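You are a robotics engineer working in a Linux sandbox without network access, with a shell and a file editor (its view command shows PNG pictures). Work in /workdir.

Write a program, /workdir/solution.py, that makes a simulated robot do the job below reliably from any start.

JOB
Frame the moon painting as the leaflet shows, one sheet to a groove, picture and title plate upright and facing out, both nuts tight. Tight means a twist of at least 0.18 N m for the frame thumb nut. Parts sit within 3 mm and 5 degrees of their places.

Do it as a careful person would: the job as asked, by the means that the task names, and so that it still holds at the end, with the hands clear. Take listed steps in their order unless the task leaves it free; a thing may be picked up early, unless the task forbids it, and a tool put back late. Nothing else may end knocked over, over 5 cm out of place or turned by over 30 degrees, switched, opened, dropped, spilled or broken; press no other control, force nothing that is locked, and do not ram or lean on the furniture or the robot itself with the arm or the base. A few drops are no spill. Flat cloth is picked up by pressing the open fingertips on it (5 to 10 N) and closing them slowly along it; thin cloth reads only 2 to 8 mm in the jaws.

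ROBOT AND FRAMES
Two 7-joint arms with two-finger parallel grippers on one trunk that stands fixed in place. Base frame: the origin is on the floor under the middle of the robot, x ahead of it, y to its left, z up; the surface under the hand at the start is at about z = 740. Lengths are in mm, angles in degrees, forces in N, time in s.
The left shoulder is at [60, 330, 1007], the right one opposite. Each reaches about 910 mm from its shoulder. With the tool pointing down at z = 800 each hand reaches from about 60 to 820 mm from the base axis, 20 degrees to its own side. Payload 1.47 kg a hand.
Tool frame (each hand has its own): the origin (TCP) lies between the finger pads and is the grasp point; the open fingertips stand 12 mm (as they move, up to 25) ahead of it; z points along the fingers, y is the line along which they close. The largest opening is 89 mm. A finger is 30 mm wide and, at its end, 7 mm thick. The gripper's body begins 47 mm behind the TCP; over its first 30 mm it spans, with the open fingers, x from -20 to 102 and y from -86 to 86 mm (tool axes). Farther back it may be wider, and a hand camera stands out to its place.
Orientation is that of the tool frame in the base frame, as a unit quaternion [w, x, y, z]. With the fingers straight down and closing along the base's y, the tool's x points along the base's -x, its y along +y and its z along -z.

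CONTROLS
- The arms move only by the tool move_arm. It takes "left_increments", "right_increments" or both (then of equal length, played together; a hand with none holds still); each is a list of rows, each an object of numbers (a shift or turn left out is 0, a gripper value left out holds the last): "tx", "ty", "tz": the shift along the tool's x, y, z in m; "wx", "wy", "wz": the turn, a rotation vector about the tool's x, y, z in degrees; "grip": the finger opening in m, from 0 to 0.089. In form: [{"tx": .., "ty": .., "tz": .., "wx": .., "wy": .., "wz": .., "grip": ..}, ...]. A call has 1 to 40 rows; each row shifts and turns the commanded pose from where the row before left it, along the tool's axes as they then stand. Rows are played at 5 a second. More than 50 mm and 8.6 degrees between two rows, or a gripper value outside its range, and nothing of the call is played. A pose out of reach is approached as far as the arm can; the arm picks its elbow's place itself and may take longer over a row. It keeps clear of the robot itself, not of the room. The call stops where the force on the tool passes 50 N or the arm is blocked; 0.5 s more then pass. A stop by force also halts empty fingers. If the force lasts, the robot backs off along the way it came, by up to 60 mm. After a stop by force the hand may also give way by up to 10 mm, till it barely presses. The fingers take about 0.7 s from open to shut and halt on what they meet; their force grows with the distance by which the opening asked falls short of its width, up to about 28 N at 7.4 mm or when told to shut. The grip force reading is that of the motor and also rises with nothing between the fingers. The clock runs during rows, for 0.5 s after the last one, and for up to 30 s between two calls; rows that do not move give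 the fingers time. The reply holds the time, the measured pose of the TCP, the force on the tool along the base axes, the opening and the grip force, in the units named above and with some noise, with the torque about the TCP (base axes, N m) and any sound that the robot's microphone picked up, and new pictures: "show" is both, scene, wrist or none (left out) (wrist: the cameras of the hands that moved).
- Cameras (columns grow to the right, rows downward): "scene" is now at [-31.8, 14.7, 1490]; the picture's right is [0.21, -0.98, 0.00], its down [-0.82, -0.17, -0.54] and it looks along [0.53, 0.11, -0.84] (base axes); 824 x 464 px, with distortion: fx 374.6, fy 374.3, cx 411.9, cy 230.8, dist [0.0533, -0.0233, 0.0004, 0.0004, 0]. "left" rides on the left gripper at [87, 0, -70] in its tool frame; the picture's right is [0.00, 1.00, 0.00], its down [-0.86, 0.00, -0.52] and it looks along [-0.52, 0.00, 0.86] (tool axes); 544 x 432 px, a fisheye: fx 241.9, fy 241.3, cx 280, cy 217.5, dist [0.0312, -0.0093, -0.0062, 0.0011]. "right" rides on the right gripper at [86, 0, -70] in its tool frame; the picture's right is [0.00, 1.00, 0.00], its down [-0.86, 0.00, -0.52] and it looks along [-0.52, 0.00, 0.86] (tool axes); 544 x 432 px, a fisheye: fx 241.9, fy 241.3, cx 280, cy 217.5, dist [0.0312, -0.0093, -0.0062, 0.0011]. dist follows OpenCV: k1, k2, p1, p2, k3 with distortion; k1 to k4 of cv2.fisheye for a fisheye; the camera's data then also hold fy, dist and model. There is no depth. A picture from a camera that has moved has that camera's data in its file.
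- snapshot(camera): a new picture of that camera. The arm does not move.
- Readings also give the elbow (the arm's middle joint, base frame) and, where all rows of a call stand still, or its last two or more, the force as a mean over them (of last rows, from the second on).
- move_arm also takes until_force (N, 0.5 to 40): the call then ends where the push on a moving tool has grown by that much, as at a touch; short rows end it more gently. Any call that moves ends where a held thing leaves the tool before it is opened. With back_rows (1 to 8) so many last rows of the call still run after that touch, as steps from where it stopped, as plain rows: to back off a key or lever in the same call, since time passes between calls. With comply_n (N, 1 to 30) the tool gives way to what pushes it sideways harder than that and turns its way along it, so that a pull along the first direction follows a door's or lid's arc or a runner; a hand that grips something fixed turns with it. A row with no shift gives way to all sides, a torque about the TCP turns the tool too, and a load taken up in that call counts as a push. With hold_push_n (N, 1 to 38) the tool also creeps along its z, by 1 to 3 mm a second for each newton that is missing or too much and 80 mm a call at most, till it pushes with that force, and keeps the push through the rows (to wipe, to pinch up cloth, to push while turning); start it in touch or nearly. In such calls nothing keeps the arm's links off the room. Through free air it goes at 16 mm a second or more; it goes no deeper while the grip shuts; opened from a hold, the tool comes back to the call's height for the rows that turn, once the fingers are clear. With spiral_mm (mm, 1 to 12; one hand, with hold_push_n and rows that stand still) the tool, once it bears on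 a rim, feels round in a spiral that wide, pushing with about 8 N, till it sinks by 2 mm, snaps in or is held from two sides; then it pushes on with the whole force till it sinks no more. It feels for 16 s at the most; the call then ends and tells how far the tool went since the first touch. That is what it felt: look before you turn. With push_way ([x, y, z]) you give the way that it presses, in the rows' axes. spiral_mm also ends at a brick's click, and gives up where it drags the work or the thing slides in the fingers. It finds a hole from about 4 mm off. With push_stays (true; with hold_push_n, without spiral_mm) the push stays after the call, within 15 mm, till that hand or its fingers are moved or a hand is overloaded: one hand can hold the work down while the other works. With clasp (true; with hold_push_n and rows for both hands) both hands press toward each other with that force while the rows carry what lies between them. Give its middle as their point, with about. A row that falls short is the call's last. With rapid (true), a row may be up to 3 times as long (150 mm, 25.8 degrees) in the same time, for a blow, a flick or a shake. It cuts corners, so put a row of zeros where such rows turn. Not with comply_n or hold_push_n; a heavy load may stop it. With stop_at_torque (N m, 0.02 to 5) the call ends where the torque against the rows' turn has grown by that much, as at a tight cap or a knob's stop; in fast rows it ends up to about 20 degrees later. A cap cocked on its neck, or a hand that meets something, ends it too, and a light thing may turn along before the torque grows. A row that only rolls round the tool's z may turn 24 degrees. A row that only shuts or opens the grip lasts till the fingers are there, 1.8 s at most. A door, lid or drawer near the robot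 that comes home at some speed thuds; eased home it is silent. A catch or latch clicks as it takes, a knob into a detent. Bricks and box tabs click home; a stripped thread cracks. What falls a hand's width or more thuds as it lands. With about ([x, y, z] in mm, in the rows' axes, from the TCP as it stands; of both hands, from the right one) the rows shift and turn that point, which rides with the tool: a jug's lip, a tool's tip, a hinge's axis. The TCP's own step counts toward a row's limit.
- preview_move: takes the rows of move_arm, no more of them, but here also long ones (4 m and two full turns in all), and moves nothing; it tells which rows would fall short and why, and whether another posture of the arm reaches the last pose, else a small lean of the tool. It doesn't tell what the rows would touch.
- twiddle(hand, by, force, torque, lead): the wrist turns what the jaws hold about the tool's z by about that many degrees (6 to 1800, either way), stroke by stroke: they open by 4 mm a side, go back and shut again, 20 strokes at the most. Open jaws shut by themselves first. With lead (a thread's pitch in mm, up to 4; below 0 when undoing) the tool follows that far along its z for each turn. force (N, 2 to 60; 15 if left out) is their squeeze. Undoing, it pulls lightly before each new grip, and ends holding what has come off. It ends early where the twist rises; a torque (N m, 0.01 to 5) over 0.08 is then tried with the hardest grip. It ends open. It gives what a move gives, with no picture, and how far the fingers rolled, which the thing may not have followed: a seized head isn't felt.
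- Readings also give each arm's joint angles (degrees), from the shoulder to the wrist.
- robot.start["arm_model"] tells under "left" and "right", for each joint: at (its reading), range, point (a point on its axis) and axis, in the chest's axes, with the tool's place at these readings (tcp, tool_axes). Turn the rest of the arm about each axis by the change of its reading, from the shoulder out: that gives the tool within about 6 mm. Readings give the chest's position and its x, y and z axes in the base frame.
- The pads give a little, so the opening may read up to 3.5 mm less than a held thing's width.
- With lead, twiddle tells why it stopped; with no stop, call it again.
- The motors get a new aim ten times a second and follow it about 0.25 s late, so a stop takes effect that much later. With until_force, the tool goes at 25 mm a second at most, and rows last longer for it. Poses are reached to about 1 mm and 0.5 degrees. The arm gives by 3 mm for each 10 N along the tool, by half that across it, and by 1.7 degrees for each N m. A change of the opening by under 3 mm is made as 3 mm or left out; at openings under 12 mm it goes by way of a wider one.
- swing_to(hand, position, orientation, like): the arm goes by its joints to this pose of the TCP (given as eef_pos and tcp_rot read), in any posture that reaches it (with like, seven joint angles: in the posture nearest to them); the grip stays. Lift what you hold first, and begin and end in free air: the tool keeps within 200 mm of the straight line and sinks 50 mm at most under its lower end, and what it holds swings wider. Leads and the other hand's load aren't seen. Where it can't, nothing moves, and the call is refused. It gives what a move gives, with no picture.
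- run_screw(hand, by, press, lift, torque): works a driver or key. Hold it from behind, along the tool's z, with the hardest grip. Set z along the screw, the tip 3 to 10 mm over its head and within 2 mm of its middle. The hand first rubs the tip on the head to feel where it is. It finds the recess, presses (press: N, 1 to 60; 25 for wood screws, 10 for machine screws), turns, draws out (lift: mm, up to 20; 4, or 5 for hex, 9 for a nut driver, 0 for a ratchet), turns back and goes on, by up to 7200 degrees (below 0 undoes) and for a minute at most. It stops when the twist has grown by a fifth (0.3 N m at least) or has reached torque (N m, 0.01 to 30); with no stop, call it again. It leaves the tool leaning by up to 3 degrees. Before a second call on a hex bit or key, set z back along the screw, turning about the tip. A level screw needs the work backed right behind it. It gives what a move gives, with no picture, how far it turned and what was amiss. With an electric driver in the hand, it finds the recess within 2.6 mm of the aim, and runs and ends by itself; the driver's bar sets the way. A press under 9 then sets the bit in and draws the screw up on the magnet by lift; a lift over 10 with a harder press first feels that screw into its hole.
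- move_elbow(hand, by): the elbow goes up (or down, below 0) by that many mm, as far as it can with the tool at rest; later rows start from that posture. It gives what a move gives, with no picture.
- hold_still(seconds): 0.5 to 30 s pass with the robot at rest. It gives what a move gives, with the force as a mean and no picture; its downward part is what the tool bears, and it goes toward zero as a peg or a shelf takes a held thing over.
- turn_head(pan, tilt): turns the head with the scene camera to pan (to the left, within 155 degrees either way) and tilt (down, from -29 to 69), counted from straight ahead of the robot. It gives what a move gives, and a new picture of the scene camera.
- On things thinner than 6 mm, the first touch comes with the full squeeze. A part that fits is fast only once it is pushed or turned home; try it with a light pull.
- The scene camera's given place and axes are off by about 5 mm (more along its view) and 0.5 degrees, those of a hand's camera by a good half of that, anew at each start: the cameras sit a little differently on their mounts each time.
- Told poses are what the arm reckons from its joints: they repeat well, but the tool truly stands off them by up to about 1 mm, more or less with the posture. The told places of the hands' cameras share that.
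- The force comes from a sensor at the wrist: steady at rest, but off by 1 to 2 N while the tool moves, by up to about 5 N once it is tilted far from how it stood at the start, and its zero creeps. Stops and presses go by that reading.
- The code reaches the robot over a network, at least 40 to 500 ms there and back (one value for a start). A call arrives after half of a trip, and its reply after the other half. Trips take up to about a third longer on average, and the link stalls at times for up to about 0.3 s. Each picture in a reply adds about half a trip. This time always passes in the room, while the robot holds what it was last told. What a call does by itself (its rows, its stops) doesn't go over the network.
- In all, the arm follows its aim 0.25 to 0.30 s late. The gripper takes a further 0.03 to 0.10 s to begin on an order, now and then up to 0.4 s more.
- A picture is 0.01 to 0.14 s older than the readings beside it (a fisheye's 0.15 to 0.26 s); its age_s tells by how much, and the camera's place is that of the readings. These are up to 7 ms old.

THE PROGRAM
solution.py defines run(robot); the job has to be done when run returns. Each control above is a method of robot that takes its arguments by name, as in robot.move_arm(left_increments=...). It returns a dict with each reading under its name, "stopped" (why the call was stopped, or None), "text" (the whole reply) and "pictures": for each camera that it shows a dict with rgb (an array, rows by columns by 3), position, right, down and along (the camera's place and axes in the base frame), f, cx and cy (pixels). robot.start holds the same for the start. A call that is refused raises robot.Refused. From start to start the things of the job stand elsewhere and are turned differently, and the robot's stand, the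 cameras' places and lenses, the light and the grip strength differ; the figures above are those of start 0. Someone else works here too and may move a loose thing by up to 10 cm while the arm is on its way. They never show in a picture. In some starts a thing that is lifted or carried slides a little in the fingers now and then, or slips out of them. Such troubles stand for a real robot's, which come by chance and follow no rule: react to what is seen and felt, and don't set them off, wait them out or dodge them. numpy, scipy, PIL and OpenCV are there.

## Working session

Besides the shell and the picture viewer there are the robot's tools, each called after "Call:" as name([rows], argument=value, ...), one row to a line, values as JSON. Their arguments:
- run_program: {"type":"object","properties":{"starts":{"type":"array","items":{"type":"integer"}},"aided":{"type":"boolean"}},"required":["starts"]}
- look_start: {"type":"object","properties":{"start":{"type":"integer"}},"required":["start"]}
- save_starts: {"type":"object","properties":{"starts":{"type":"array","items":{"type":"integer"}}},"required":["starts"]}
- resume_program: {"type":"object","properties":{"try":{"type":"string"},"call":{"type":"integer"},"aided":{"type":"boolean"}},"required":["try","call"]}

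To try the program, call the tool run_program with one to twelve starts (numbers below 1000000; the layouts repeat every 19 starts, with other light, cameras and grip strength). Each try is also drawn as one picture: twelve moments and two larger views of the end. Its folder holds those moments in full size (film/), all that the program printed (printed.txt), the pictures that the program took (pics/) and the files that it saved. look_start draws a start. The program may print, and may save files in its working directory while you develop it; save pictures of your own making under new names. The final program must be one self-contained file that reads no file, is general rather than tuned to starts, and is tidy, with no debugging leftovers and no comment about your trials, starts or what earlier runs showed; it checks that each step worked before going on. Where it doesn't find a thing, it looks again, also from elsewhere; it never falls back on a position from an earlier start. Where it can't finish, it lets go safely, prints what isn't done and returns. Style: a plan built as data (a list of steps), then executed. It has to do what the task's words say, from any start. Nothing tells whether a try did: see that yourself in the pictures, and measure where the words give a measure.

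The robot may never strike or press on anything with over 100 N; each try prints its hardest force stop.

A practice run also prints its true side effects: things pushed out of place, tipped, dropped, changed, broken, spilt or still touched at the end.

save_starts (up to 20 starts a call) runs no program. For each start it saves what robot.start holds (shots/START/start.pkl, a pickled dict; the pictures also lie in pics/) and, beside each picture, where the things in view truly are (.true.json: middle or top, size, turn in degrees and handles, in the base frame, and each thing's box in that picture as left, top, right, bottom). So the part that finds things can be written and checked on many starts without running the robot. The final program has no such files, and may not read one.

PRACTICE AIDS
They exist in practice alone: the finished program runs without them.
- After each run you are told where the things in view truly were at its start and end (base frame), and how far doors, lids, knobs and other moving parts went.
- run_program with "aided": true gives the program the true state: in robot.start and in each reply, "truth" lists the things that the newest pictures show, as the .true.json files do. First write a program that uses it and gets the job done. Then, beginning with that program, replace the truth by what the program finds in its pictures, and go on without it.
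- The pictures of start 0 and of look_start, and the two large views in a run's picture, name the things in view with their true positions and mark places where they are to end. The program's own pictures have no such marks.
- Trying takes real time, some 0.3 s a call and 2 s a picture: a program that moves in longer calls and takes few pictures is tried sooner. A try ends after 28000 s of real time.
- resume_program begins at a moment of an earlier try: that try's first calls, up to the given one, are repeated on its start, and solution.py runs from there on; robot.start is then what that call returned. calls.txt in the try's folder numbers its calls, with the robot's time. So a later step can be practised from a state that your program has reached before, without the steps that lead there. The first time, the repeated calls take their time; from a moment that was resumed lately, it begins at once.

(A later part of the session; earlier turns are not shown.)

```bash
cd /workdir && cat src/55_grasps* src/60_scene*
```

```text
# ---------------------------------------------------------------- ways to hold the parts

STANDOFF = 65.0                     # the TCP's height over a part when the hand stops to look at it


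class Grasp:
    """The tool's pose T in a part's frame, the part's width there and the opening to come with.

    The fingers go to the entry pose and close on a span; these differ from T and the width where the part
    swings round once it is lifted. A grasp that feels lowers its fingertips to the ground before it closes.
    """

    def __init__(self, T, width, opening, cost, entry=None, span=None, feels=False):
        self.T, self.width, self.opening, self.cost, self.feels = T, width, opening, cost, feels
        self.entry, self.span = T if entry is None else entry, span or width


def grasps(shape, widths, heights, pitches, bites, gaps=(12, 5)):
    """All grasps across the widths (by yaw) whose fingertips pass a point of the shape's axis by a bite.

    Of the heights, bites and gaps the first are the best.
    """
    found, ranked = [], (enumerate(options) for options in (heights, bites, gaps))
    for (yaw, width), pitch, (i, height), (j, bite), (k, gap) in itertools.product(widths.items(), pitches, *ranked):
        T = pointing_down(0, 0, height, yaw, pitch) @ shift(z=bite - tip_reach(width))
        if clearance([T], GRIPPER_BODY, [shape])[0] > 6:
            cost = 0.7 * i + 0.7 * j + k + 1.5 * (width < max(widths.values()))
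            found.append(Grasp(T, width, width + 2 * gap, cost))
    return found


def sheet_grasps():
    """Grasps on a sheet's faces at any edge or corner. A lying sheet is met at a slant, one finger under it."""
    found = []
    for quarter, slant, yaw in itertools.product(range(4), range(-60, 61, 10), (90, 270)):
        half_width, half_height = SHEET.half[1:][::(-1) ** quarter]
        spots = [(share * (half_width - 16), 0, (12, 8)) for share in (0, 0.5, -0.5, 1, -1)]
        for along, slope, bites in [*spots, (half_width, 45, (20, 14))]:
            edge = turn(X, 90 * quarter) @ shift(0, along, half_height) @ turn(X, -slope) @ pointing_down(0, 0, 0, yaw)
            for rank, bite in enumerate(bites):
                thickness = 2 / np.cos(np.radians(slant))
                span = thickness + bite * np.tan(np.radians(abs(slant)))
                opening = span + (10 if slant else 24)
                aside = np.sign(slant) * ((opening - thickness) / 2 - 2)
                entry = edge @ turn(X, slant) @ shift(0, aside, bite - tip_reach(opening))
                cost = 1.5 * rank + (slant / 25) ** 2 + abs(slant) / 20 + abs(along) / 60
                found.append(Grasp(edge @ shift(z=bite - tip_reach(2)), 2, opening, cost, entry, span))
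    return found


def plate_grasps():
    """Grasps on the plate's ends from all round, and those that pinch it off the ground."""
    ends = {0: 60, 180: 60}
    found = [Grasp(grasp.T @ shift(x), 60, grasp.opening, grasp.cost + abs(x) / 4)
             for grasp in grasps(PLATE, ends, (0,), range(-180, 180, 5), (4, 1), (7,)) for x in (0, 3, -3)]
    return found + [Grasp(grasp.T, 60, grasp.opening, 2.5, grasp.T @ shift(z=-4), feels=True)
                    for grasp in grasps(PLATE, ends, (0,), (90, -90), (1,), (5,))]


def side_grasps(steepest):
    return grasps(SIDE, {0: 36, 180: 36, 90: 25, 270: 25}, (34, 16, -2), range(-steepest, steepest + 1, 15), (8, 0))


def nut_grasps(steepest):
    widths = dict.fromkeys(range(0, 360, 15), 26)
    return grasps(NUT, widths, (0,), range(-steepest, steepest + 1, 15), (4.5, 1.5, -1.5), (10, 5))


# The grasps in which a part can be fitted, and those in which it can be moved about.
FITTING = {SIDE: side_grasps(45),
           SHEET: grasps(SHEET, {90: 2, 270: 2}, (52.5,), range(-30, 31, 10), (12,), (13,)),
           RAIL: grasps(RAIL, {90: 40, 270: 40}, (0,), range(-20, 21, 10), (4.5, 2, 0)),
           NUT: nut_grasps(30),
           PLATE: grasps(PLATE, {0: 60}, (18.8,), (30, 35), (15,), (10,))}
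MOVING = {SIDE: side_grasps(120), SHEET: sheet_grasps(), RAIL: FITTING[RAIL], NUT: nut_grasps(45), PLATE: plate_grasps()}


def backed_off(T, by):
    """The tool, or each of them, drawn back upward in the plane of its fingers."""
    T = T.copy()
    T[..., :3, 3] += unit(Z - T[..., 2:3, 1] * T[..., :3, 1]) * np.asarray(by)[..., None]
    return T


class Move:
    """A part to be taken by a hand in a grasp and put at a goal, after hovering over it."""

    def __init__(self, part, hand, grasp, goal, hover):
        self.part, self.hand, self.grasp, self.goal, self.hover = part, hand, grasp, goal, hover

    @property
    def pick(self):
        return self.part.gripped_pose @ self.grasp.entry

    @property
    def standoff(self):
        """How far above the grasp the hand stops to look at the part."""
        return highest(self.part.shape, self.part.pose) - self.pick[2, 3] + STANDOFF

    @property
    def lift(self):
        """The hand's shift after which the part hangs free. If it swings round, its far end is not dragged."""
        shape, lying, hanging = self.part.shape, self.part.gripped_pose, self.pick @ inverse(self.grasp.T)
        far = np.clip(-self.grasp.T[:3, 3], shape.low, shape.high)
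        x, y, _ = place(lying, far) - place(hanging, far)
        return shift(x, y, 30 + max(lowest(shape, lying) - lowest(shape, hanging), 0))

    @property
    def stops(self):
        end = self.goal @ self.grasp.T
        return [backed_off(self.pick, self.standoff), self.pick, self.lift @ self.pick, raised(end, self.hover), end]


# ---------------------------------------------------------------- what is where

class Missed(Trouble):
    """A part is not where it was thought to be."""

    def __init__(self, part, how='is not where it was'):
        super().__init__(f'the {part.name} {how}')
        self.part = part


class Part:
    def __init__(self, name, shape, T):
        self.name, self.shape, self.pose = name, shape, T
        self.left_at = T            # where a hand last had it
        self.seat = None            # its pose on the foot, once it is fitted
        self.stand = None           # the stand in which a sheet or the plate waits
        self.sure = True            # whether it has been seen well enough to be taken
        self.tight = False

    @property
    def box(self):
        return self.shape.at(self.pose)

    @property
    def gripped_pose(self):
        """Its pose once the fingers close. What leans in a stand is set straight by them."""
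        return straightened(self.shape, self.pose) if self.stand and self.ready else self.pose

    @property
    def ready(self):
        """Whether it may be fitted as it is. A sheet or the plate has to stand upright first."""
        return self.shape not in STANDS or tilt(self.pose) < 20


LOOSE = (('rail', RAIL, walnut, 1, Box((-200, -440, 0), (200, 440, 20))),
         ('side', SIDE, walnut, 2, Box((-200, -440, 0), (300, 440, 62))),
         ('nut', NUT, brass, 2, Box((-200, -440, -8), (200, 440, 40))),
         ('plate', PLATE, brass, 1, Box((-200, -440, -12), (200, 440, 44))))
# What shows which way up a part is, and how much of that is enough.
SIGNS = {'painting': (sky, 0.2), 'plate': (lettering, 0.03)}


class Scene:
    """The poses of the board, the leaflet, the foot and the parts."""

    def __init__(self, board):
        self.board, self.foot, self.leaflet = board, board @ FOOT_ON_BOARD, None
        self.slots = {stand: board @ stand.T for stands in STANDS.values() for stand in stands}
        self.parts, self.lost = [], []

    def lose(self, part):
        """Strike a part off until it is found again."""
        self.parts.remove(part)
        part.seat, part.stand, part.sure, part.tight = None, None, False, False
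        if part.shape is SHEET:
            self.lost.append(part)

    def free(self, name):
        return [part for part in self.parts if part.name == name and part.seat is None]

    def fitted(self, seat):
        """The part that sits on this seat, or None."""
        return next((part for part in self.parts if part.seat is not None and offset(part.seat, seat) < 2
                     and abs((part.seat - seat)[2, 3]) < 7), None)

    def move_foot(self, T):
        self.foot = T
        for part in self.parts:
            if part.seat is not None:
                part.pose = T @ part.seat

    def grounds(self):
        return [BOARD.at(self.board), Box((-600, -1000, -200), (600, 1000, BOARD.low[2]), self.board)]

    def behind_leaflet(self):
        return [] if self.leaflet is None else [Box(LEAFLET.low, LEAFLET.high + 60 * X, self.leaflet @ LEAFLET.T)]

    def things(self, but=None):
        """Boxes round all that stands on the board."""
        return ([box.at(self.board) for box in FIXTURES] + [box.at(self.foot) for box in (FOOT, *RODS)]
                + [part.box for part in self.parts if part is not but])

    def blockers(self, but=None):
        """Boxes round what may hide a part."""
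        return [BOARD.at(self.board)] + self.things(but)

    def obstacles(self, but=None):
        standing = [part.box.grown(4) for part in self.parts if part is not but and part.shape is SHEET and part.seat is None]
        return self.things(but) + standing + self.behind_leaflet()

    def airspace(self):
        """The room over the board in which a loose part may turn up."""
        return [Box(BOARD.low, BOARD.high + 108 * Z, self.board)]

    # Finding the sheets and the plate

    def locate_stand(self, stand, views, hiding):
        """Correct the pose of a stand's slot by the views."""
        blockers = self.things()[len(FIXTURES):] + hiding
        T, fit = locate(stand.edges, self.slots[stand], views, blockers, (2, 2, 0.5, 0.1, 0.1, 0.3), (5, 3, 2, 2))
        if fit.support > 0.5 and fit.count > 30:
            self.slots[stand] = T

    def set_in(self, stand, shape, T):
        """The pose next to T in which a flat thing stands straight in a stand."""
        local = inverse(self.slots[stand]) @ T
        axes = local[:3, :3].round()
        return self.slots[stand] @ pose(axes, (0, local[1, 3], np.abs(axes[2]) @ shape.half))

    def stand_of(self, shape, T):
        """The stand in which a thing at this pose stands, or None."""
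        for stand in STANDS.get(shape, ()):
            slot = self.slots[stand]
            if abs(T[:3, 0] @ slot[:3, 0]) > 0.96 and np.abs(T[:3, :3].T @ slot[:3, 1]).max() > 0.998:
                off = (straightened(shape, T) - self.set_in(stand, shape, T))[:3, 3]
                if offset(T, slot) < 25 and np.hypot(*off[:2]) < 4.5 and abs(off[2]) < 3:
                    return stand
        return None

    def find_standing(self, views, overview):
        """Enter the sheets and the plate, which wait in their stands."""
        edges = BOARD.edges + FOOT.edges.at(inverse(self.board) @ self.foot)
        seen, _ = locate(edges, self.board, [overview], [], (5, 5, 5, 0.3, 0.3, 0.5), (9, 6, 4, 3, 2))
        for shape, stands in STANDS.items():
            faces = [seen @ raised(stand.T, shape.high[2]) for stand in stands]
            names = sheet_names(overview, faces, seen) if shape is SHEET else ['plate']
            for name, face, stand in zip(names, faces, stands):
                part = Part(name, shape, raised(self.slots[stand], shape.high[2]))
                part.stand = stand
                part.sure = name not in SIGNS or name == 'painting' and sky(overview, face, seen) > SIGNS[name][1]
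                self.parts.append(part)
        for part in self.parts:
            near = nearest_views(views, part.pose, 8)
            self.locate_stand(part.stand, near, [])
            part.pose, _ = self.in_stand(part, near)

    def in_stand(self, part, views):
        """The pose of a sheet or the plate that leans in its stand, and the support."""
        straight = self.set_in(part.stand, part.shape, part.pose)
        base = level(*straight[:2, 3], lowest(part.shape, straight), heading(self.board[:3, 0]))
        fits = [locate(part.shape.edges, base @ turn(Y, leaning) @ inverse(base) @ straight, views, self.blockers(part),
                       (0.8, 2, 0.7, 0.1, 3, 0.5), pivot=base) for leaning in (-4.5, 0, 4.5)]
        T, fit = max(fits, key=lambda entry: entry[1].support)
        return T, fit.support

    def find_flat(self, part, views, scatters=()):
        """Look for a sheet or the plate near its pose, and as far as the scatters go. True if it is found."""
        shape, floor, best = part.shape, self.board[2, 3], 0.62
        tall = [box for box in self.things(part) if box.middle[2, 3] > floor + 20] + self.behind_leaflet()
        low = [BOARD.at(self.board), FOOT.at(self.foot)] + [other.box for other in self.parts if other.shape is RAIL]
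        glass, found = part.name == 'pane', None
        search = (GlassSearch if glass else OutlineSearch)(views, self.board, tall, low, [FOOT.at(self.foot)])
        stood = [raised(self.slots[stand], shape.high[2]) for stand in STANDS[shape] if offset(self.slots[stand], part.pose) < 40]
        for rough in search.guesses(shape, [part.pose, *stood], floor, scatters):
            T, fit = locate(shape.edges, rough, views, self.blockers(part), (3, 3, 3, 4, 4, 4), (4, 3, 2, 2))
            merit = fit.support * fit.count / (fit.count + 20)
            if glass:
                merit += search.contrast(shape, T[None], 2.5)[0] - 0.08
            taken = any(distance(T, other.pose) < 5 for other in self.parts if other is not part)
            taken |= clearance([T], [shape], search.known)[0] < -7
            if merit > best and not taken and floor + BOARD.low[2] - 3 < lowest(shape, T) < floor + ROD_TOP:
                best, found = merit, T
        if found is not None:
            part.pose, part.stand = found, self.stand_of(shape, found)
        return found is not None

    def find_lost(self, views):
        """Enter the sheets that have fallen. Gives the names of those not found."""
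        for part in list(self.lost):
            part.pose = part.left_at
            near = nearest_views(views, levelled(part.pose, self.board[2, 3]), len(views) // 2)
            if self.find_flat(part, near, (25, 25, 40, 40, 60, 60, 90, 90, 130, 130)):
                self.lost.remove(part)
                self.parts.append(part)
        return [part.name for part in self.lost]

    def orient_flat(self, part, views):
        """Turn a flat part's frame so that its face is at -x and its top at +z. Plain sheets go any way."""
        if part.name in SIGNS:
            part.pose = face_up(part.pose, *SIGNS[part.name], views, self.blockers(part), self.board)
        else:
            part.pose = part.pose @ turn(X, 180 * (part.pose[2, 2] < 0))
            part.pose = part.pose @ turn(Z, 180 * (part.pose[:3, 0] @ self.board[:3, 0] < 0))

    # Finding the other parts

    def find_loose(self, views):
        """Enter the parts that are found by their colour and not yet fitted. Gives the names of those not found."""
        missing = []
        self.parts = [part for part in self.parts if part.seat is not None or part.stand or part.shape is SHEET]
        for name, shape, colour, count, region in LOOSE:
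            for _ in range(count - sum(part.name == name for part in self.parts)):
                found = self.find_coloured(name, shape, colour, views, region.at(self.board))
                if found is None:
                    missing.append(name)
                    break
                self.parts.append(found)
        for part in self.parts:
            if part.seat is None and not part.stand and part.shape is not SHEET:
                self.orient(part, views)
                on_board = BOARD.at(self.board).gap(part.pose[:3, 3] - (part.shape.high[2] + 5) * Z) < -2
                part.sure &= tilt(part.pose) < 3 and on_board and part.shape is not PLATE
        return missing

    def find_coloured(self, name, shape, colour, views, region):
        """A part in the region that has the shape and the colour, and is not yet entered. None if there is none."""
        known = [box.grown(2) for box in self.things()]
        if colour is brass:
            del known[:len(FIXTURES) + 1]       # the stands and the foot are not of that colour, and may bear the part
        search, best, found = Search(views, colour, self.board, known, self.behind_leaflet()), 0.95, None
        for contrast, rough in itertools.islice(search.rough_poses(shape, region), 8):
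            if contrast > 0.2:
                T, support = pin_down(shape, rough, nearest_views(views, rough, 6), self.blockers(), self.board)
                merit = support + search.contrast(shape, T[None], 2.5)[0]
                if any(box.gap(T[:3, 3]) < 6 for box in self.behind_leaflet()):
                    continue        # it is only printed there
                if merit > best:
                    best, found = merit, Part(name, shape, T)
                if merit > 1.2 and support > 0.75:
                    break
        return found

    def orient(self, part, views, like=None):
        """Turn a part's frame to where its features are: a face, grooves, or a top like that of an earlier pose."""
        if part.shape in STANDS:
            self.orient_flat(part, views)
        elif part.shape is not NUT:
            top, outward = part.pose[:3, 2], part.pose[:3, 3] - self.board[:3, 3]
            upward = like[:3, 2] if like is not None and part.shape is SIDE else Z if abs(top[2]) > 0.2 else outward
            part.pose = part.pose @ turn(X, 180 * (top @ upward < 0))
        if part.shape is SIDE:
            ahead, behind = (ribbing(views, part.pose, face, self.blockers(part)) for face in (1, -1))
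            part.sure = ahead is not None or behind is not None
            if (0.04 if ahead is None else ahead) < (0.04 if behind is None else behind):
                part.pose = part.pose @ turn(Z, 180)

    def find_near(self, part, views):
        """Look for a part near its pose, and see which way up it is. True if it is found."""
        before = part.pose
        found = part.shape in STANDS and self.find_flat(part, views)
        if not found and part.shape is not SHEET:
            colour = next(colour for name, _, colour, _, _ in LOOSE if name == part.name)
            self.parts.remove(part)
            seen = self.find_coloured(part.name, part.shape, colour, views, centred(70, 70, 40).at(shift(*before[:3, 3])))
            T, support = (seen.pose, 1) if seen else pin_down(part.shape, before, views, self.blockers(), self.board)
            self.parts.append(part)
            if found := support > 0.65:
                part.pose, part.stand = T, self.stand_of(part.shape, T)
        if found:
            self.orient(part, views, before)
        return found

    # The frame

    def track_foot(self, views, hiding=(), search=False):
        """Correct the foot's pose by the views. True if they show it.

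        hiding are boxes round what a hand puts in the way. With search it is also looked for farther off.
        """
        fitted = [part for part in self.parts if part.seat is not None]
        edges = sum((RAIL.edges.at(part.seat) for part in fitted if part.shape is RAIL), FRAME_EDGES)
        start = levelled(self.foot, self.board[2, 3])

        def fit_from(T, stages):
            for reaches in stages:
                blockers = [part.shape.at(raised(T @ part.seat, -1.5)) for part in fitted] + list(hiding)
                T, fit = locate(edges, T, views, blockers, (3, 3, 0.5, 0.1, 0.1, 2), reaches)
            return fit.support - 5 / max(fit.count, 1), T

        support, T = fit_from(start, [(5, 3, 2, 2)])
        if support < 0.82:
            pivot = pose(None, views[0].tool[:3, 3])
            turned = [fit_from(pivot @ turn(Z, yaw) @ inverse(pivot) @ T, [(5, 3, 2, 2)]) for yaw in (2, -2, 4, -4)]
            support, T = max([(support + 0.03, T), *turned], key=lambda entry: entry[0])
        if support < 0.45 and search:
            places = grid(np.arange(-100, 101, 10), np.arange(-100, 101, 10), [0], np.arange(-30, 31, 10))
            poses = start @ [level(*where) for where in places.reshape(-1, 4)]
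            rough = Search(views, walnut, self.board, hiding).climb(FOOT, poses, vec(5, 5, 0, 0, 0, 3), 8)[1]
            support, T = fit_from(rough, [(12, 8, 5, 3), (5, 3, 2, 2)])
        if support > 0.45:
            self.move_foot(T)
        return support > 0.45

    def shows_seated(self, part, views):
        """Whether the views show a fitted part on its seat."""
        self.track_foot(views, search=len(views) > 1)
        T, fit = locate(part.shape.edges, part.pose, views, self.blockers(part), (2, 2, 2, 1, 1, 1))
        return fit.support > (0.3 if part.shape is SHEET else 0.42) and distance(T, part.pose) < 3.5
```

```bash
cd /workdir && cat src/70_job*
```

```text
# ---------------------------------------------------------------- the worker

# Poses over the board from which the left hand looks at it: x, y, z, yaw, pitch. The right hand's are mirrored.
SURVEY = ((-30, 270, 270, 70, 0), (110, 240, 280, 165, 0), (10, 120, 240, 265, 0), (-70, 60, 250, 180, -20),
          (-70, -10, 260, 95, 20), (110, -10, 280, 30, 0))
# How a part may have slid in the fingers: along the tool's x, downward, and about the tool's y.
SLIDES = ((0, 0, 0), (0, 5, 0), (0, 10, 0), (0, 15, 0), (5, 0, 0), (-5, 0, 0),
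          *((0, down, by) for down in (0, 6, 12) for by in (6, -6, 12, -12)))
# How far off a held part may be: along and about the tool's axes. A sheet is seen edge on.
LOOSENESS = {SHEET: (0.01, 0.4, 0.01, 0.3, 0.01, 0.3), PLATE: (2, 0.3, 1.5, 0.2, 1.5, 0.2)}
# How a part may be put down: ready to be fitted at best, else in a posture on the way there.
POSTURES = {SIDE: ([np.eye(4)], [turn(Y, 90) @ turn(Z, yaw) for yaw in range(0, 360, 90)]),
            RAIL: ([np.eye(4)], [turn(X, 180)]),
            NUT: ([np.eye(4)], *([turn(Y, leaning) @ turn(Z, yaw) for yaw in range(0, 360, 45)] for leaning in (30, 90)))}


class Worker:
    """Finds the parts, takes them and puts them down."""

    def __init__(self, robot):
        self.robot, self.hands = robot, [Hand(robot, 'left'), Hand(robot, 'right')]
        self.scene = None
        self.move, self.held = None, None       # the move in hand, and its part's pose in the tool's frame
        self.refuge = None                      # where that part can be put if the move comes to nothing
        self.failures = []                      # the hands and their poses with which a part could not be taken

    # Getting about

    def load(self, hand):
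        return [self.move.part.shape.at(self.held)] if self.held is not None and self.move.hand is hand else []

    def other(self, hand):
        return self.hands[hand is self.hands[0]]

    def bulk(self, hand):
        """Boxes round a hand and what it holds."""
        return [box.at(hand.pose) for box in gripper_boxes(hand.opening) + self.load(hand)]

    def travel(self, hand, goal):
        """Bring a hand to a pose, the other one out of its way. False if there is no way."""
        self.park(self.other(hand))
        return self.go(hand, goal)

    def go(self, hand, goal):
        if self.scene is None:
            return hand.travel(goal, [Box((-2000, -2000, 0), (2000, 2000, TABLE_HEIGHT + 180))])
        obstacles = self.scene.obstacles(None if self.held is None else self.move.part) + self.scene.grounds()
        return hand.travel(goal, obstacles + self.bulk(self.other(hand)), self.scene.airspace(), self.load(hand))

    def park(self, hand):
        if distance(hand.pose, hand.rest) > 30 and not self.go(hand, hand.rest):
            hand.rise(raised(hand.aim, max(hand.rest[2, 3] - hand.pose[2, 3], 0)))
            hand.swing_to_rest()
        elif hand.wound_up:
            hand.swing_to_rest()

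    def withdraw(self, hand):
        """Take an empty hand up and out of whatever it has been at."""
        rise = self.scene.board[2, 3] + 230 - hand.pose[2, 3]
        if rise > 0:
            if hand.opening > 0.8 and hand.reading('grip_force') > 5:
                hand.grip(min(hand.opening + 14, 89))
            hand.rise(backed_off(hand.aim, rise))

    # Looking

    def look_round(self, board, change=0.0):
        """Views of the board from both hands' cameras. With a change they are taken from other places."""
        views = []
        for hand in self.hands:
            for x, y, z, yaw, pitch in SURVEY:
                goal = board @ pointing_down(x - change, y * hand.sign, z + change, (yaw + change) * hand.sign, pitch)
                if self.travel(hand, hand.within_reach(goal)):
                    if hand.opening < 80:
                        hand.grip(89)
                    views.append(hand.look())
        return views

    def survey(self):
        """Find the board and all that is on it."""
        for hand in self.hands:
            self.park(hand)
        for pan, tilt_down in ((12, 54), (-15, 54), (40, 54), (12, 40)):
            overview = View(self.robot.turn_head(pan=pan, tilt=tilt_down)['pictures']['scene'])
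            board = find_board([overview])
            if board is not None:
                views = self.look_round(board)
                board, foot, support = calibrate(views, find_board([overview, *views]))
                if support > 0.65:
                    break
        else:
            raise Trouble('the board with the foot is not to be seen')
        self.scene = Scene(board)
        self.scene.move_foot(foot)
        self.scene.leaflet = find_leaflet([overview, *views], board)
        self.scene.find_standing(views, overview)
        self.find_parts(views)

    def find_parts(self, views):
        """Find what is not yet fitted, with more views from elsewhere while something is missing."""
        for change in (25, 50, None):
            if not self.scene.find_lost(views) + self.scene.find_loose(views) or not change:
                break
            views = views + self.look_round(self.scene.board, change)

    def look_at(self, part):
        """Views of a part from close by and from four sides."""
        views, flat = [], part.shape in STANDS
        x, y, top = *part.pose[:2, 3], highest(part.shape, part.pose)
        for yaw in heading(part.pose[:3, int(abs(part.pose[2, 0]) > 0.7)]) + vec(0, 180, 90, 270):
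            poses = np.array([pointing_down(x, y, top + height, yaw, pitch) @ shift(x=back) for height in (60, 100, 140)
                              for pitch in (0, 20, -20) for back in (0, -60, 50)[:2 + flat]])
            sights = (poses @ self.hands[0].mount.told)[:, :3, 3] - part.pose[:3, 3]
            extra = np.array([distance(T, part.pose) / 40 for T in poses]) - 6 * flat * np.abs(unit(sights) @ part.pose[:3, 0])
            extra[clearance(poses, gripper_boxes(89), self.scene.obstacles()) < 20] = np.inf
            costs = np.array([hand.effort(poses) + extra for hand in self.hands])
            for number, n in zip(*np.unravel_index(np.argsort(costs, axis=None)[:4], costs.shape)):
                if costs[number, n] < np.inf and self.travel(self.hands[number], poses[n]):
                    self.hands[number].grip(89)
                    views.append(self.hands[number].look())
                    break
        if not views:
            raise Trouble(f'the {part.name} cannot be looked at')
        return views

    def inspect(self, part):
        """Find a part's exact pose and which way up it is."""
        if not self.scene.find_near(part, self.look_at(part)):
            raise Missed(part)
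        part.sure = True

    def confirm(self, part, hand):
        """Make sure that a part is on its seat: by the hand that is over it, else from all sides."""
        if not (self.scene.shows_seated(part, [hand.look()]) or self.scene.shows_seated(part, self.look_at(part))):
            raise Missed(part, 'is not on its seat')

    def sight(self, part, views):
        """Correct the pose of a part that is about to be taken."""
        if part.stand:
            T, support = self.scene.in_stand(part, views)
        else:
            spread = (3, 3, 0.7, 0.1, 0.1, 4) if tilt(part.pose) < 3 else (1.5, 1.5, 1.5, 2, 2, 2)
            reaches = (5, 3, 2, 2) if part.shape in STANDS else (10, 7, 4, 3, 2, 2)
            T, fit = locate(part.shape.edges, part.pose, views[-1:], self.scene.blockers(part), spread, reaches)
            support = fit.support * (fit.count >= 15)
            if part.shape is NUT:
                T = at_height(T, part.pose[2, 3], views[-1].eye)
        if support < (0.3 if part.shape in STANDS else 0.5):
            raise Missed(part)
        part.pose = T

    def sight_held(self, view):
        """Correct the held part's pose in the fingers."""
        tool, shape = view.tool, self.move.part.shape
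        pivot, hiding = tool @ shift(z=15), self.scene.blockers(self.move.part)
        spread, best = LOOSENESS.get(shape, (2, 1, 1.5, 0.2, 1.5, 0.2)), (0.0, None)
        reaches = (3, 2, 2) if shape is SHEET else (10, 7, 4, 3, 2, 2)
        if shape is SHEET:
            normal, middle = self.held[:3, 0], self.held[:3, 3]
            self.held = shift(y=jaw_middle(view) - normal @ (middle - 15 * Z) / normal[1]) @ self.held
        for x, down, by in SLIDES[:1] if shape in (SHEET, NUT) else SLIDES:
            start = raised(pivot @ nudge((x, 0, 0, 0, by, 0)) @ inverse(pivot) @ tool @ self.held, -down)
            T, fit = locate(shape.edges, start, [view], hiding, spread, reaches, pivot)
            if fit.support > best[0] + 0.08:
                best = (fit.support, T)
            if best[0] > 0.72:
                break
        support, T = best
        if support > 0.4:
            self.held = inverse(tool) @ (at_height(T, (tool @ self.held)[2, 3], view.eye) if shape is NUT else T)

    # Choosing how to take a part

    def room(self, tools, part, opening, heights):
        """For each pose, the gripper's least gap to other things up to a height over it; none if it meets the ground."""
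        boxes, obstacles = gripper_boxes(opening), self.scene.obstacles(part)
        room = 30.0 * (clearance(tools, boxes, self.scene.grounds(), 2.0) > 1.2)
        for share in np.linspace(0, 1, 6):
            if (still := room > 0).any():
                gaps = clearance(backed_off(tools, share * heights)[still], boxes, obstacles, 15.0)
                room[still] = np.minimum(room[still], gaps)
        return room

    def pick_costs(self, part, poses, grasp):
        """For each hand, what it costs to grip the part so at each of these poses; infinite where it cannot."""
        tools = poses @ grasp.entry
        if tools[:, 2, 2].min() > -0.45:
            return np.full((2, len(poses)), np.inf)
        standoffs = highest(part.shape, poses) + STANDOFF - tools[:, 2, 3]
        costs = np.array([np.maximum(hand.effort(tools), hand.effort(backed_off(tools, standoffs))) for hand in self.hands])
        if (within := costs.min(0) < np.inf).any():
            room = self.room(tools[within], part, grasp.opening, standoffs[within])
            costs[:, within] += np.where(room > 3, 4 * ramp(room, 12, 3), np.inf)
        return costs + grasp.cost + 3 * np.abs(tools[:, 2, 1])

    def has_room(self, move, release):
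        """Whether the hand has room where it has lifted the part, and where it lets go at a height over the goal."""
        lifted, end = move.lift @ move.pick, raised(move.goal @ move.grasp.T, release)
        return (self.room(end[None], move.part, move.grasp.width + 14, 60)[0] > 4
                and self.room(lifted[None], move.part, move.grasp.width, 0)[0] > 3)

    def choose(self, parts, grasps, goals, hover, release=0.0, goal_costs=0.0):
        """The easiest move of one of the parts to one of the goals. None if there is none."""
        for hand in self.hands:
            if hand.wound_up:
                self.park(hand)
        options = []
        for part, grasp in itertools.product(parts, grasps if len(goals) else ()):
            for hand, cost in zip(self.hands, self.pick_costs(part, part.gripped_pose[None], grasp)[:, 0]):
                if cost < np.inf:
                    pick, ends = part.gripped_pose @ grasp.entry, goals @ grasp.T
                    cost += sum(3 for other, T in self.failures if other is hand and distance(T, pick) < 15 and angle(T, pick) < 12)
                    costs = cost + goal_costs + np.maximum(hand.effort(ends), hand.effort(raised(ends, hover)))
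                    options += [(costs[n], Move(part, hand, grasp, goals[n], hover))
                                for n in np.argsort(costs)[:12] if costs[n] < np.inf]
        options.sort(key=lambda option: option[0])
        clear = (move for _, move in options if self.has_room(move, release))
        for move in itertools.islice(clear, 40):
            self.park(self.other(move.hand))
            if move.hand.can_visit(move.stops):
                return move
        return None

    # Taking and letting go

    def take(self, move):
        """Grip the part and lift it."""
        part, hand, grasp = move.part, move.hand, move.grasp
        self.move = move
        self.failures.append((hand, move.pick))
        self.approach(move)
        off = step_of(inverse(hand.pose) @ move.pick)
        if grasp.feels and hand.touch(raised(hand.aim, -8), 2, 1):
            hand.follow([raised(hand.aim, 1)])
        hand.grip(0)
        least = grasp.width - min(3.5, grasp.width / 2)
        if not least < hand.opening < grasp.span + 2.5:
            raise Missed(part, 'did not come between the fingers')
        self.failures.pop()
        hand.least_opening = least / 2
        self.held = nudge(off * (1, 0, 1, 0, 1, 0)) @ inverse(grasp.T) @ shift(z=0.8 * (part.shape is NUT))
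        self.refuge = move.goal if part.shape in STANDS and not part.stand else hand.pose @ self.held
        lift, part.stand = move.lift, None
        hand.move(lift @ hand.aim, 8)

    def approach(self, move):
        """Bring the open fingers round the part, looking at it on the way."""
        part, hand, grasp, views = move.part, move.hand, move.grasp, []
        if abs(hand.opening - grasp.opening) > 3 and hand.pose[2, 3] > self.scene.board[2, 3] + 200:
            hand.grip(grasp.opening)
        for aside in (-60, 0) if part.shape is SHEET and part.stand else (0,):
            over = shift(*aside * self.scene.board[:3, 0]) @ backed_off(move.pick, move.standoff)
            if not self.travel(hand, hand.within_reach(over, 5)):
                raise Trouble(f'there is no way to the {part.name}')
            if abs(hand.opening - grasp.opening) > 3:
                hand.grip(grasp.opening)
            views.append(hand.look())
        self.sight(part, views)
        hand.settle(backed_off(move.pick, move.standoff - 25))
        if hand.touch(move.pick, 5, 4) and distance(hand.pose, move.pick) > 3:
            raise Missed(part, 'is not free to be gripped')
        if part.shape is not SHEET:
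            self.sight(part, [hand.look()])
        if distance(hand.pose, move.pick) > 5:
            raise Missed(part, 'has moved')
        if distance(hand.pose, move.pick) > 1.5:
            hand.touch(move.pick, 5)

    def carry(self, goal):
        if not self.travel(self.move.hand, goal @ inverse(self.held)):
            raise Trouble(f'there is no way to carry the {self.move.part.name}')

    def part_with(self):
        """Note that the held part is held no more."""
        part = self.move.part
        part.pose = part.left_at = self.move.hand.pose @ self.held
        self.held = None

    def let_go(self):
        """Open the fingers and draw them up, clear of the part."""
        hand, part = self.move.hand, self.move.part
        self.part_with()
        hand.grip(min(self.move.grasp.width + (12 if part.shape is SHEET else 14), 89))
        hand.rise(backed_off(hand.aim, highest(part.shape, part.pose) - hand.pose[2, 3] + 60))

    def put_down(self, goal):
        """Put the held part down at a goal other than its seat."""
        scene, hand, part = self.scene, self.move.hand, self.move.part
        stand = scene.stand_of(part.shape, goal)
        self.carry(raised(goal, 30))
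        view = hand.look()
        self.sight_held(view)
        if stand:
            scene.locate_stand(stand, [view], [box.at(hand.pose) for box in self.load(hand)])
            self.slot_in(stand, scene.set_in(stand, part.shape, goal))
        else:
            hand.settle(raised(goal, 12) @ inverse(self.held))
            hand.touch(raised(hand.aim, -18), 3, 2)
        part.sure = False
        self.let_go()

    def slot_in(self, stand, goal):
        """Set the held sheet or plate on a stand's blocks, and rub it over them until it has sunk into the slot."""
        hand, across = self.move.hand, self.scene.slots[stand][:3, 0]
        hand.settle(shift(*3.5 * across) @ raised(goal, stand.depth + 14) @ inverse(self.held))
        force = np.clip(hand.wrench[2] + 2.5, 1, 8)
        hand.touch(raised(hand.aim, -stand.depth - 22), 3, 1.5)
        top = hand.pose[2, 3]
        for slide in [-0.8] * 10 + [0.8] * 12:
            sunk = top - hand.pose[2, 3]
            if sunk > stand.depth - 2:
                break
            self.rub(force, slide * (sunk < 1.5) * across, 0.7)

    def rub(self, force, slide, yaw):
        """Press the held part down while it is slid along, and turned to and fro by the yaw."""
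        hand = self.move.hand
        middle = pose(None, (hand.aim @ self.held)[:3, 3])
        turns = [middle @ turn(Z, yaw * way) @ inverse(middle) for way in (0, 1, 1, -1, -1, 0)]
        hand.press(force, [shift(*slide) @ T @ hand.aim for T in turns])

    # Setting right a part that cannot be fitted as it is

    def resting_goals(self, part, postures):
        """Goals on free spots of the board in each of the postures and any yaw, and their costs."""
        scene, goals, rooms = self.scene, [], []
        spots = place(scene.board, grid(np.arange(-130, 131, 20), np.arange(-370, 371, 20), [0]).reshape(-1, 3))
        for posture, yaw in itertools.product(postures, range(0, 360, 30)):
            poses = np.tile(level(0, 0, -lowest(part.shape, posture), yaw) @ posture, (len(spots), 1, 1))
            corners = place(poses[0], part.shape.outline.points) + spots[:, None]
            poses[:, :3, 3] += spots
            to_edge = (BOARD.high - np.abs(BOARD.at(scene.board).local(corners)))[..., :2].min((1, 2))
            room = np.minimum(clearance(poses, [part.shape], scene.obstacles(part), 70.0), to_edge + 7)
            for _ in range(6):
                if room.max() > 15:
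                    goals.append(poses[room.argmax()])
                    rooms.append(room.max())
                    room[np.linalg.norm(spots - spots[room.argmax()], axis=1) < 70] = 0
        goals = np.reshape(goals, (-1, 4, 4))
        rested = np.array([laid_flat(part.shape, T, scene.board) for T in goals]).reshape(-1, 4, 4)
        onward = [self.pick_costs(part, rested, grasp).min(0) for grasp in FITTING[part.shape] if grasp.cost < 2.3]
        return goals, 2 * ramp(np.array(rooms), 70, 15) + np.min(onward, axis=0)

    def stowing_goals(self, part, turns):
        """Goals for a sheet or the plate from which that many quarter turns are left to do, and their costs."""
        scene, shape, goals = self.scene, part.shape, []
        if shape is PLATE and turns == 1:
            tops = [scene.board @ box.middle @ shift(z=box.half[2] + 1) for stand in SHEET_STANDS for box in stand.boxes]
            goals = [top @ turn(Z, yaw) @ turn(Y, face) for top in tops for yaw in range(0, 360, 90) for face in (90, -90)]
        elif turns < 2 or part.name in SIGNS:
            rolls = {90 * turns, -90 * turns % 360} | (set() if part.name in SIGNS else {90 * turns + 180})
            goals = [scene.set_in(stand, shape, scene.slots[stand] @ turn(Z, yaw) @ turn(X, roll))
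                     for stand in STANDS[shape] for yaw in (0, 180) for roll in rolls]
        goals = np.reshape(goals, (-1, 4, 4))
        goals = goals[clearance(raised(goals, 15), [shape], scene.obstacles(part)) > 2] if len(goals) else goals
        return goals, 3.0 * (part.name in SIGNS) * (goals[:, :3, 0] @ scene.board[:3, 0] < -0.5)

    def set_right(self, part):
        """Move a part: to where it is ready to be fitted if that can be done, else nearer to that."""
        if part.shape in STANDS:
            choices = (self.stowing_goals(part, turns) for turns in range(3))
        else:
            choices = (self.resting_goals(part, postures) for postures in POSTURES[part.shape])
        for goals, costs in choices:
            if move := self.choose([part], MOVING[part.shape], goals, 30, goal_costs=costs):
                self.take(move)
                self.put_down(move.goal)
                return
        raise Missed(part, 'cannot be taken where it is')

    # Mishaps

    def take_note(self, trouble):
        """Strike off the part that a trouble shows to be gone."""
        if isinstance(trouble, Slipped) and self.held is not None:
            self.part_with()
            self.scene.lose(self.move.part)
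        elif isinstance(trouble, Missed):
            self.scene.lose(trouble.part)

    def put_back(self):
        """Put down what is still held: in its refuge, or else on whatever is under it."""
        try:
            self.put_down(self.refuge)
        except Trouble as trouble:
            if isinstance(trouble, Slipped) or self.held is None:
                raise
            self.move.hand.touch(raised(self.move.hand.aim, -400), 3, 5)
            self.move.part.sure = False
            self.let_go()

    def recover(self):
        """After a mishap: empty the hands, get them out and look for everything anew."""
        if self.held is not None:
            self.put_back()
        for hand in self.hands:
            self.withdraw(hand)
        views = self.look_round(self.scene.board)
        self.scene.track_foot(views, search=True)
        self.find_parts(views)

    def finish(self):
        """Put down what is still held, and take the hands away."""
        actions = [self.put_back] * (self.held is not None) + [functools.partial(self.park, hand) for hand in self.hands]
        for action in actions:
            try:
                action()
            except Trouble as trouble:
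                self.take_note(trouble)
                print(f'While clearing the hands: {trouble}.')
```

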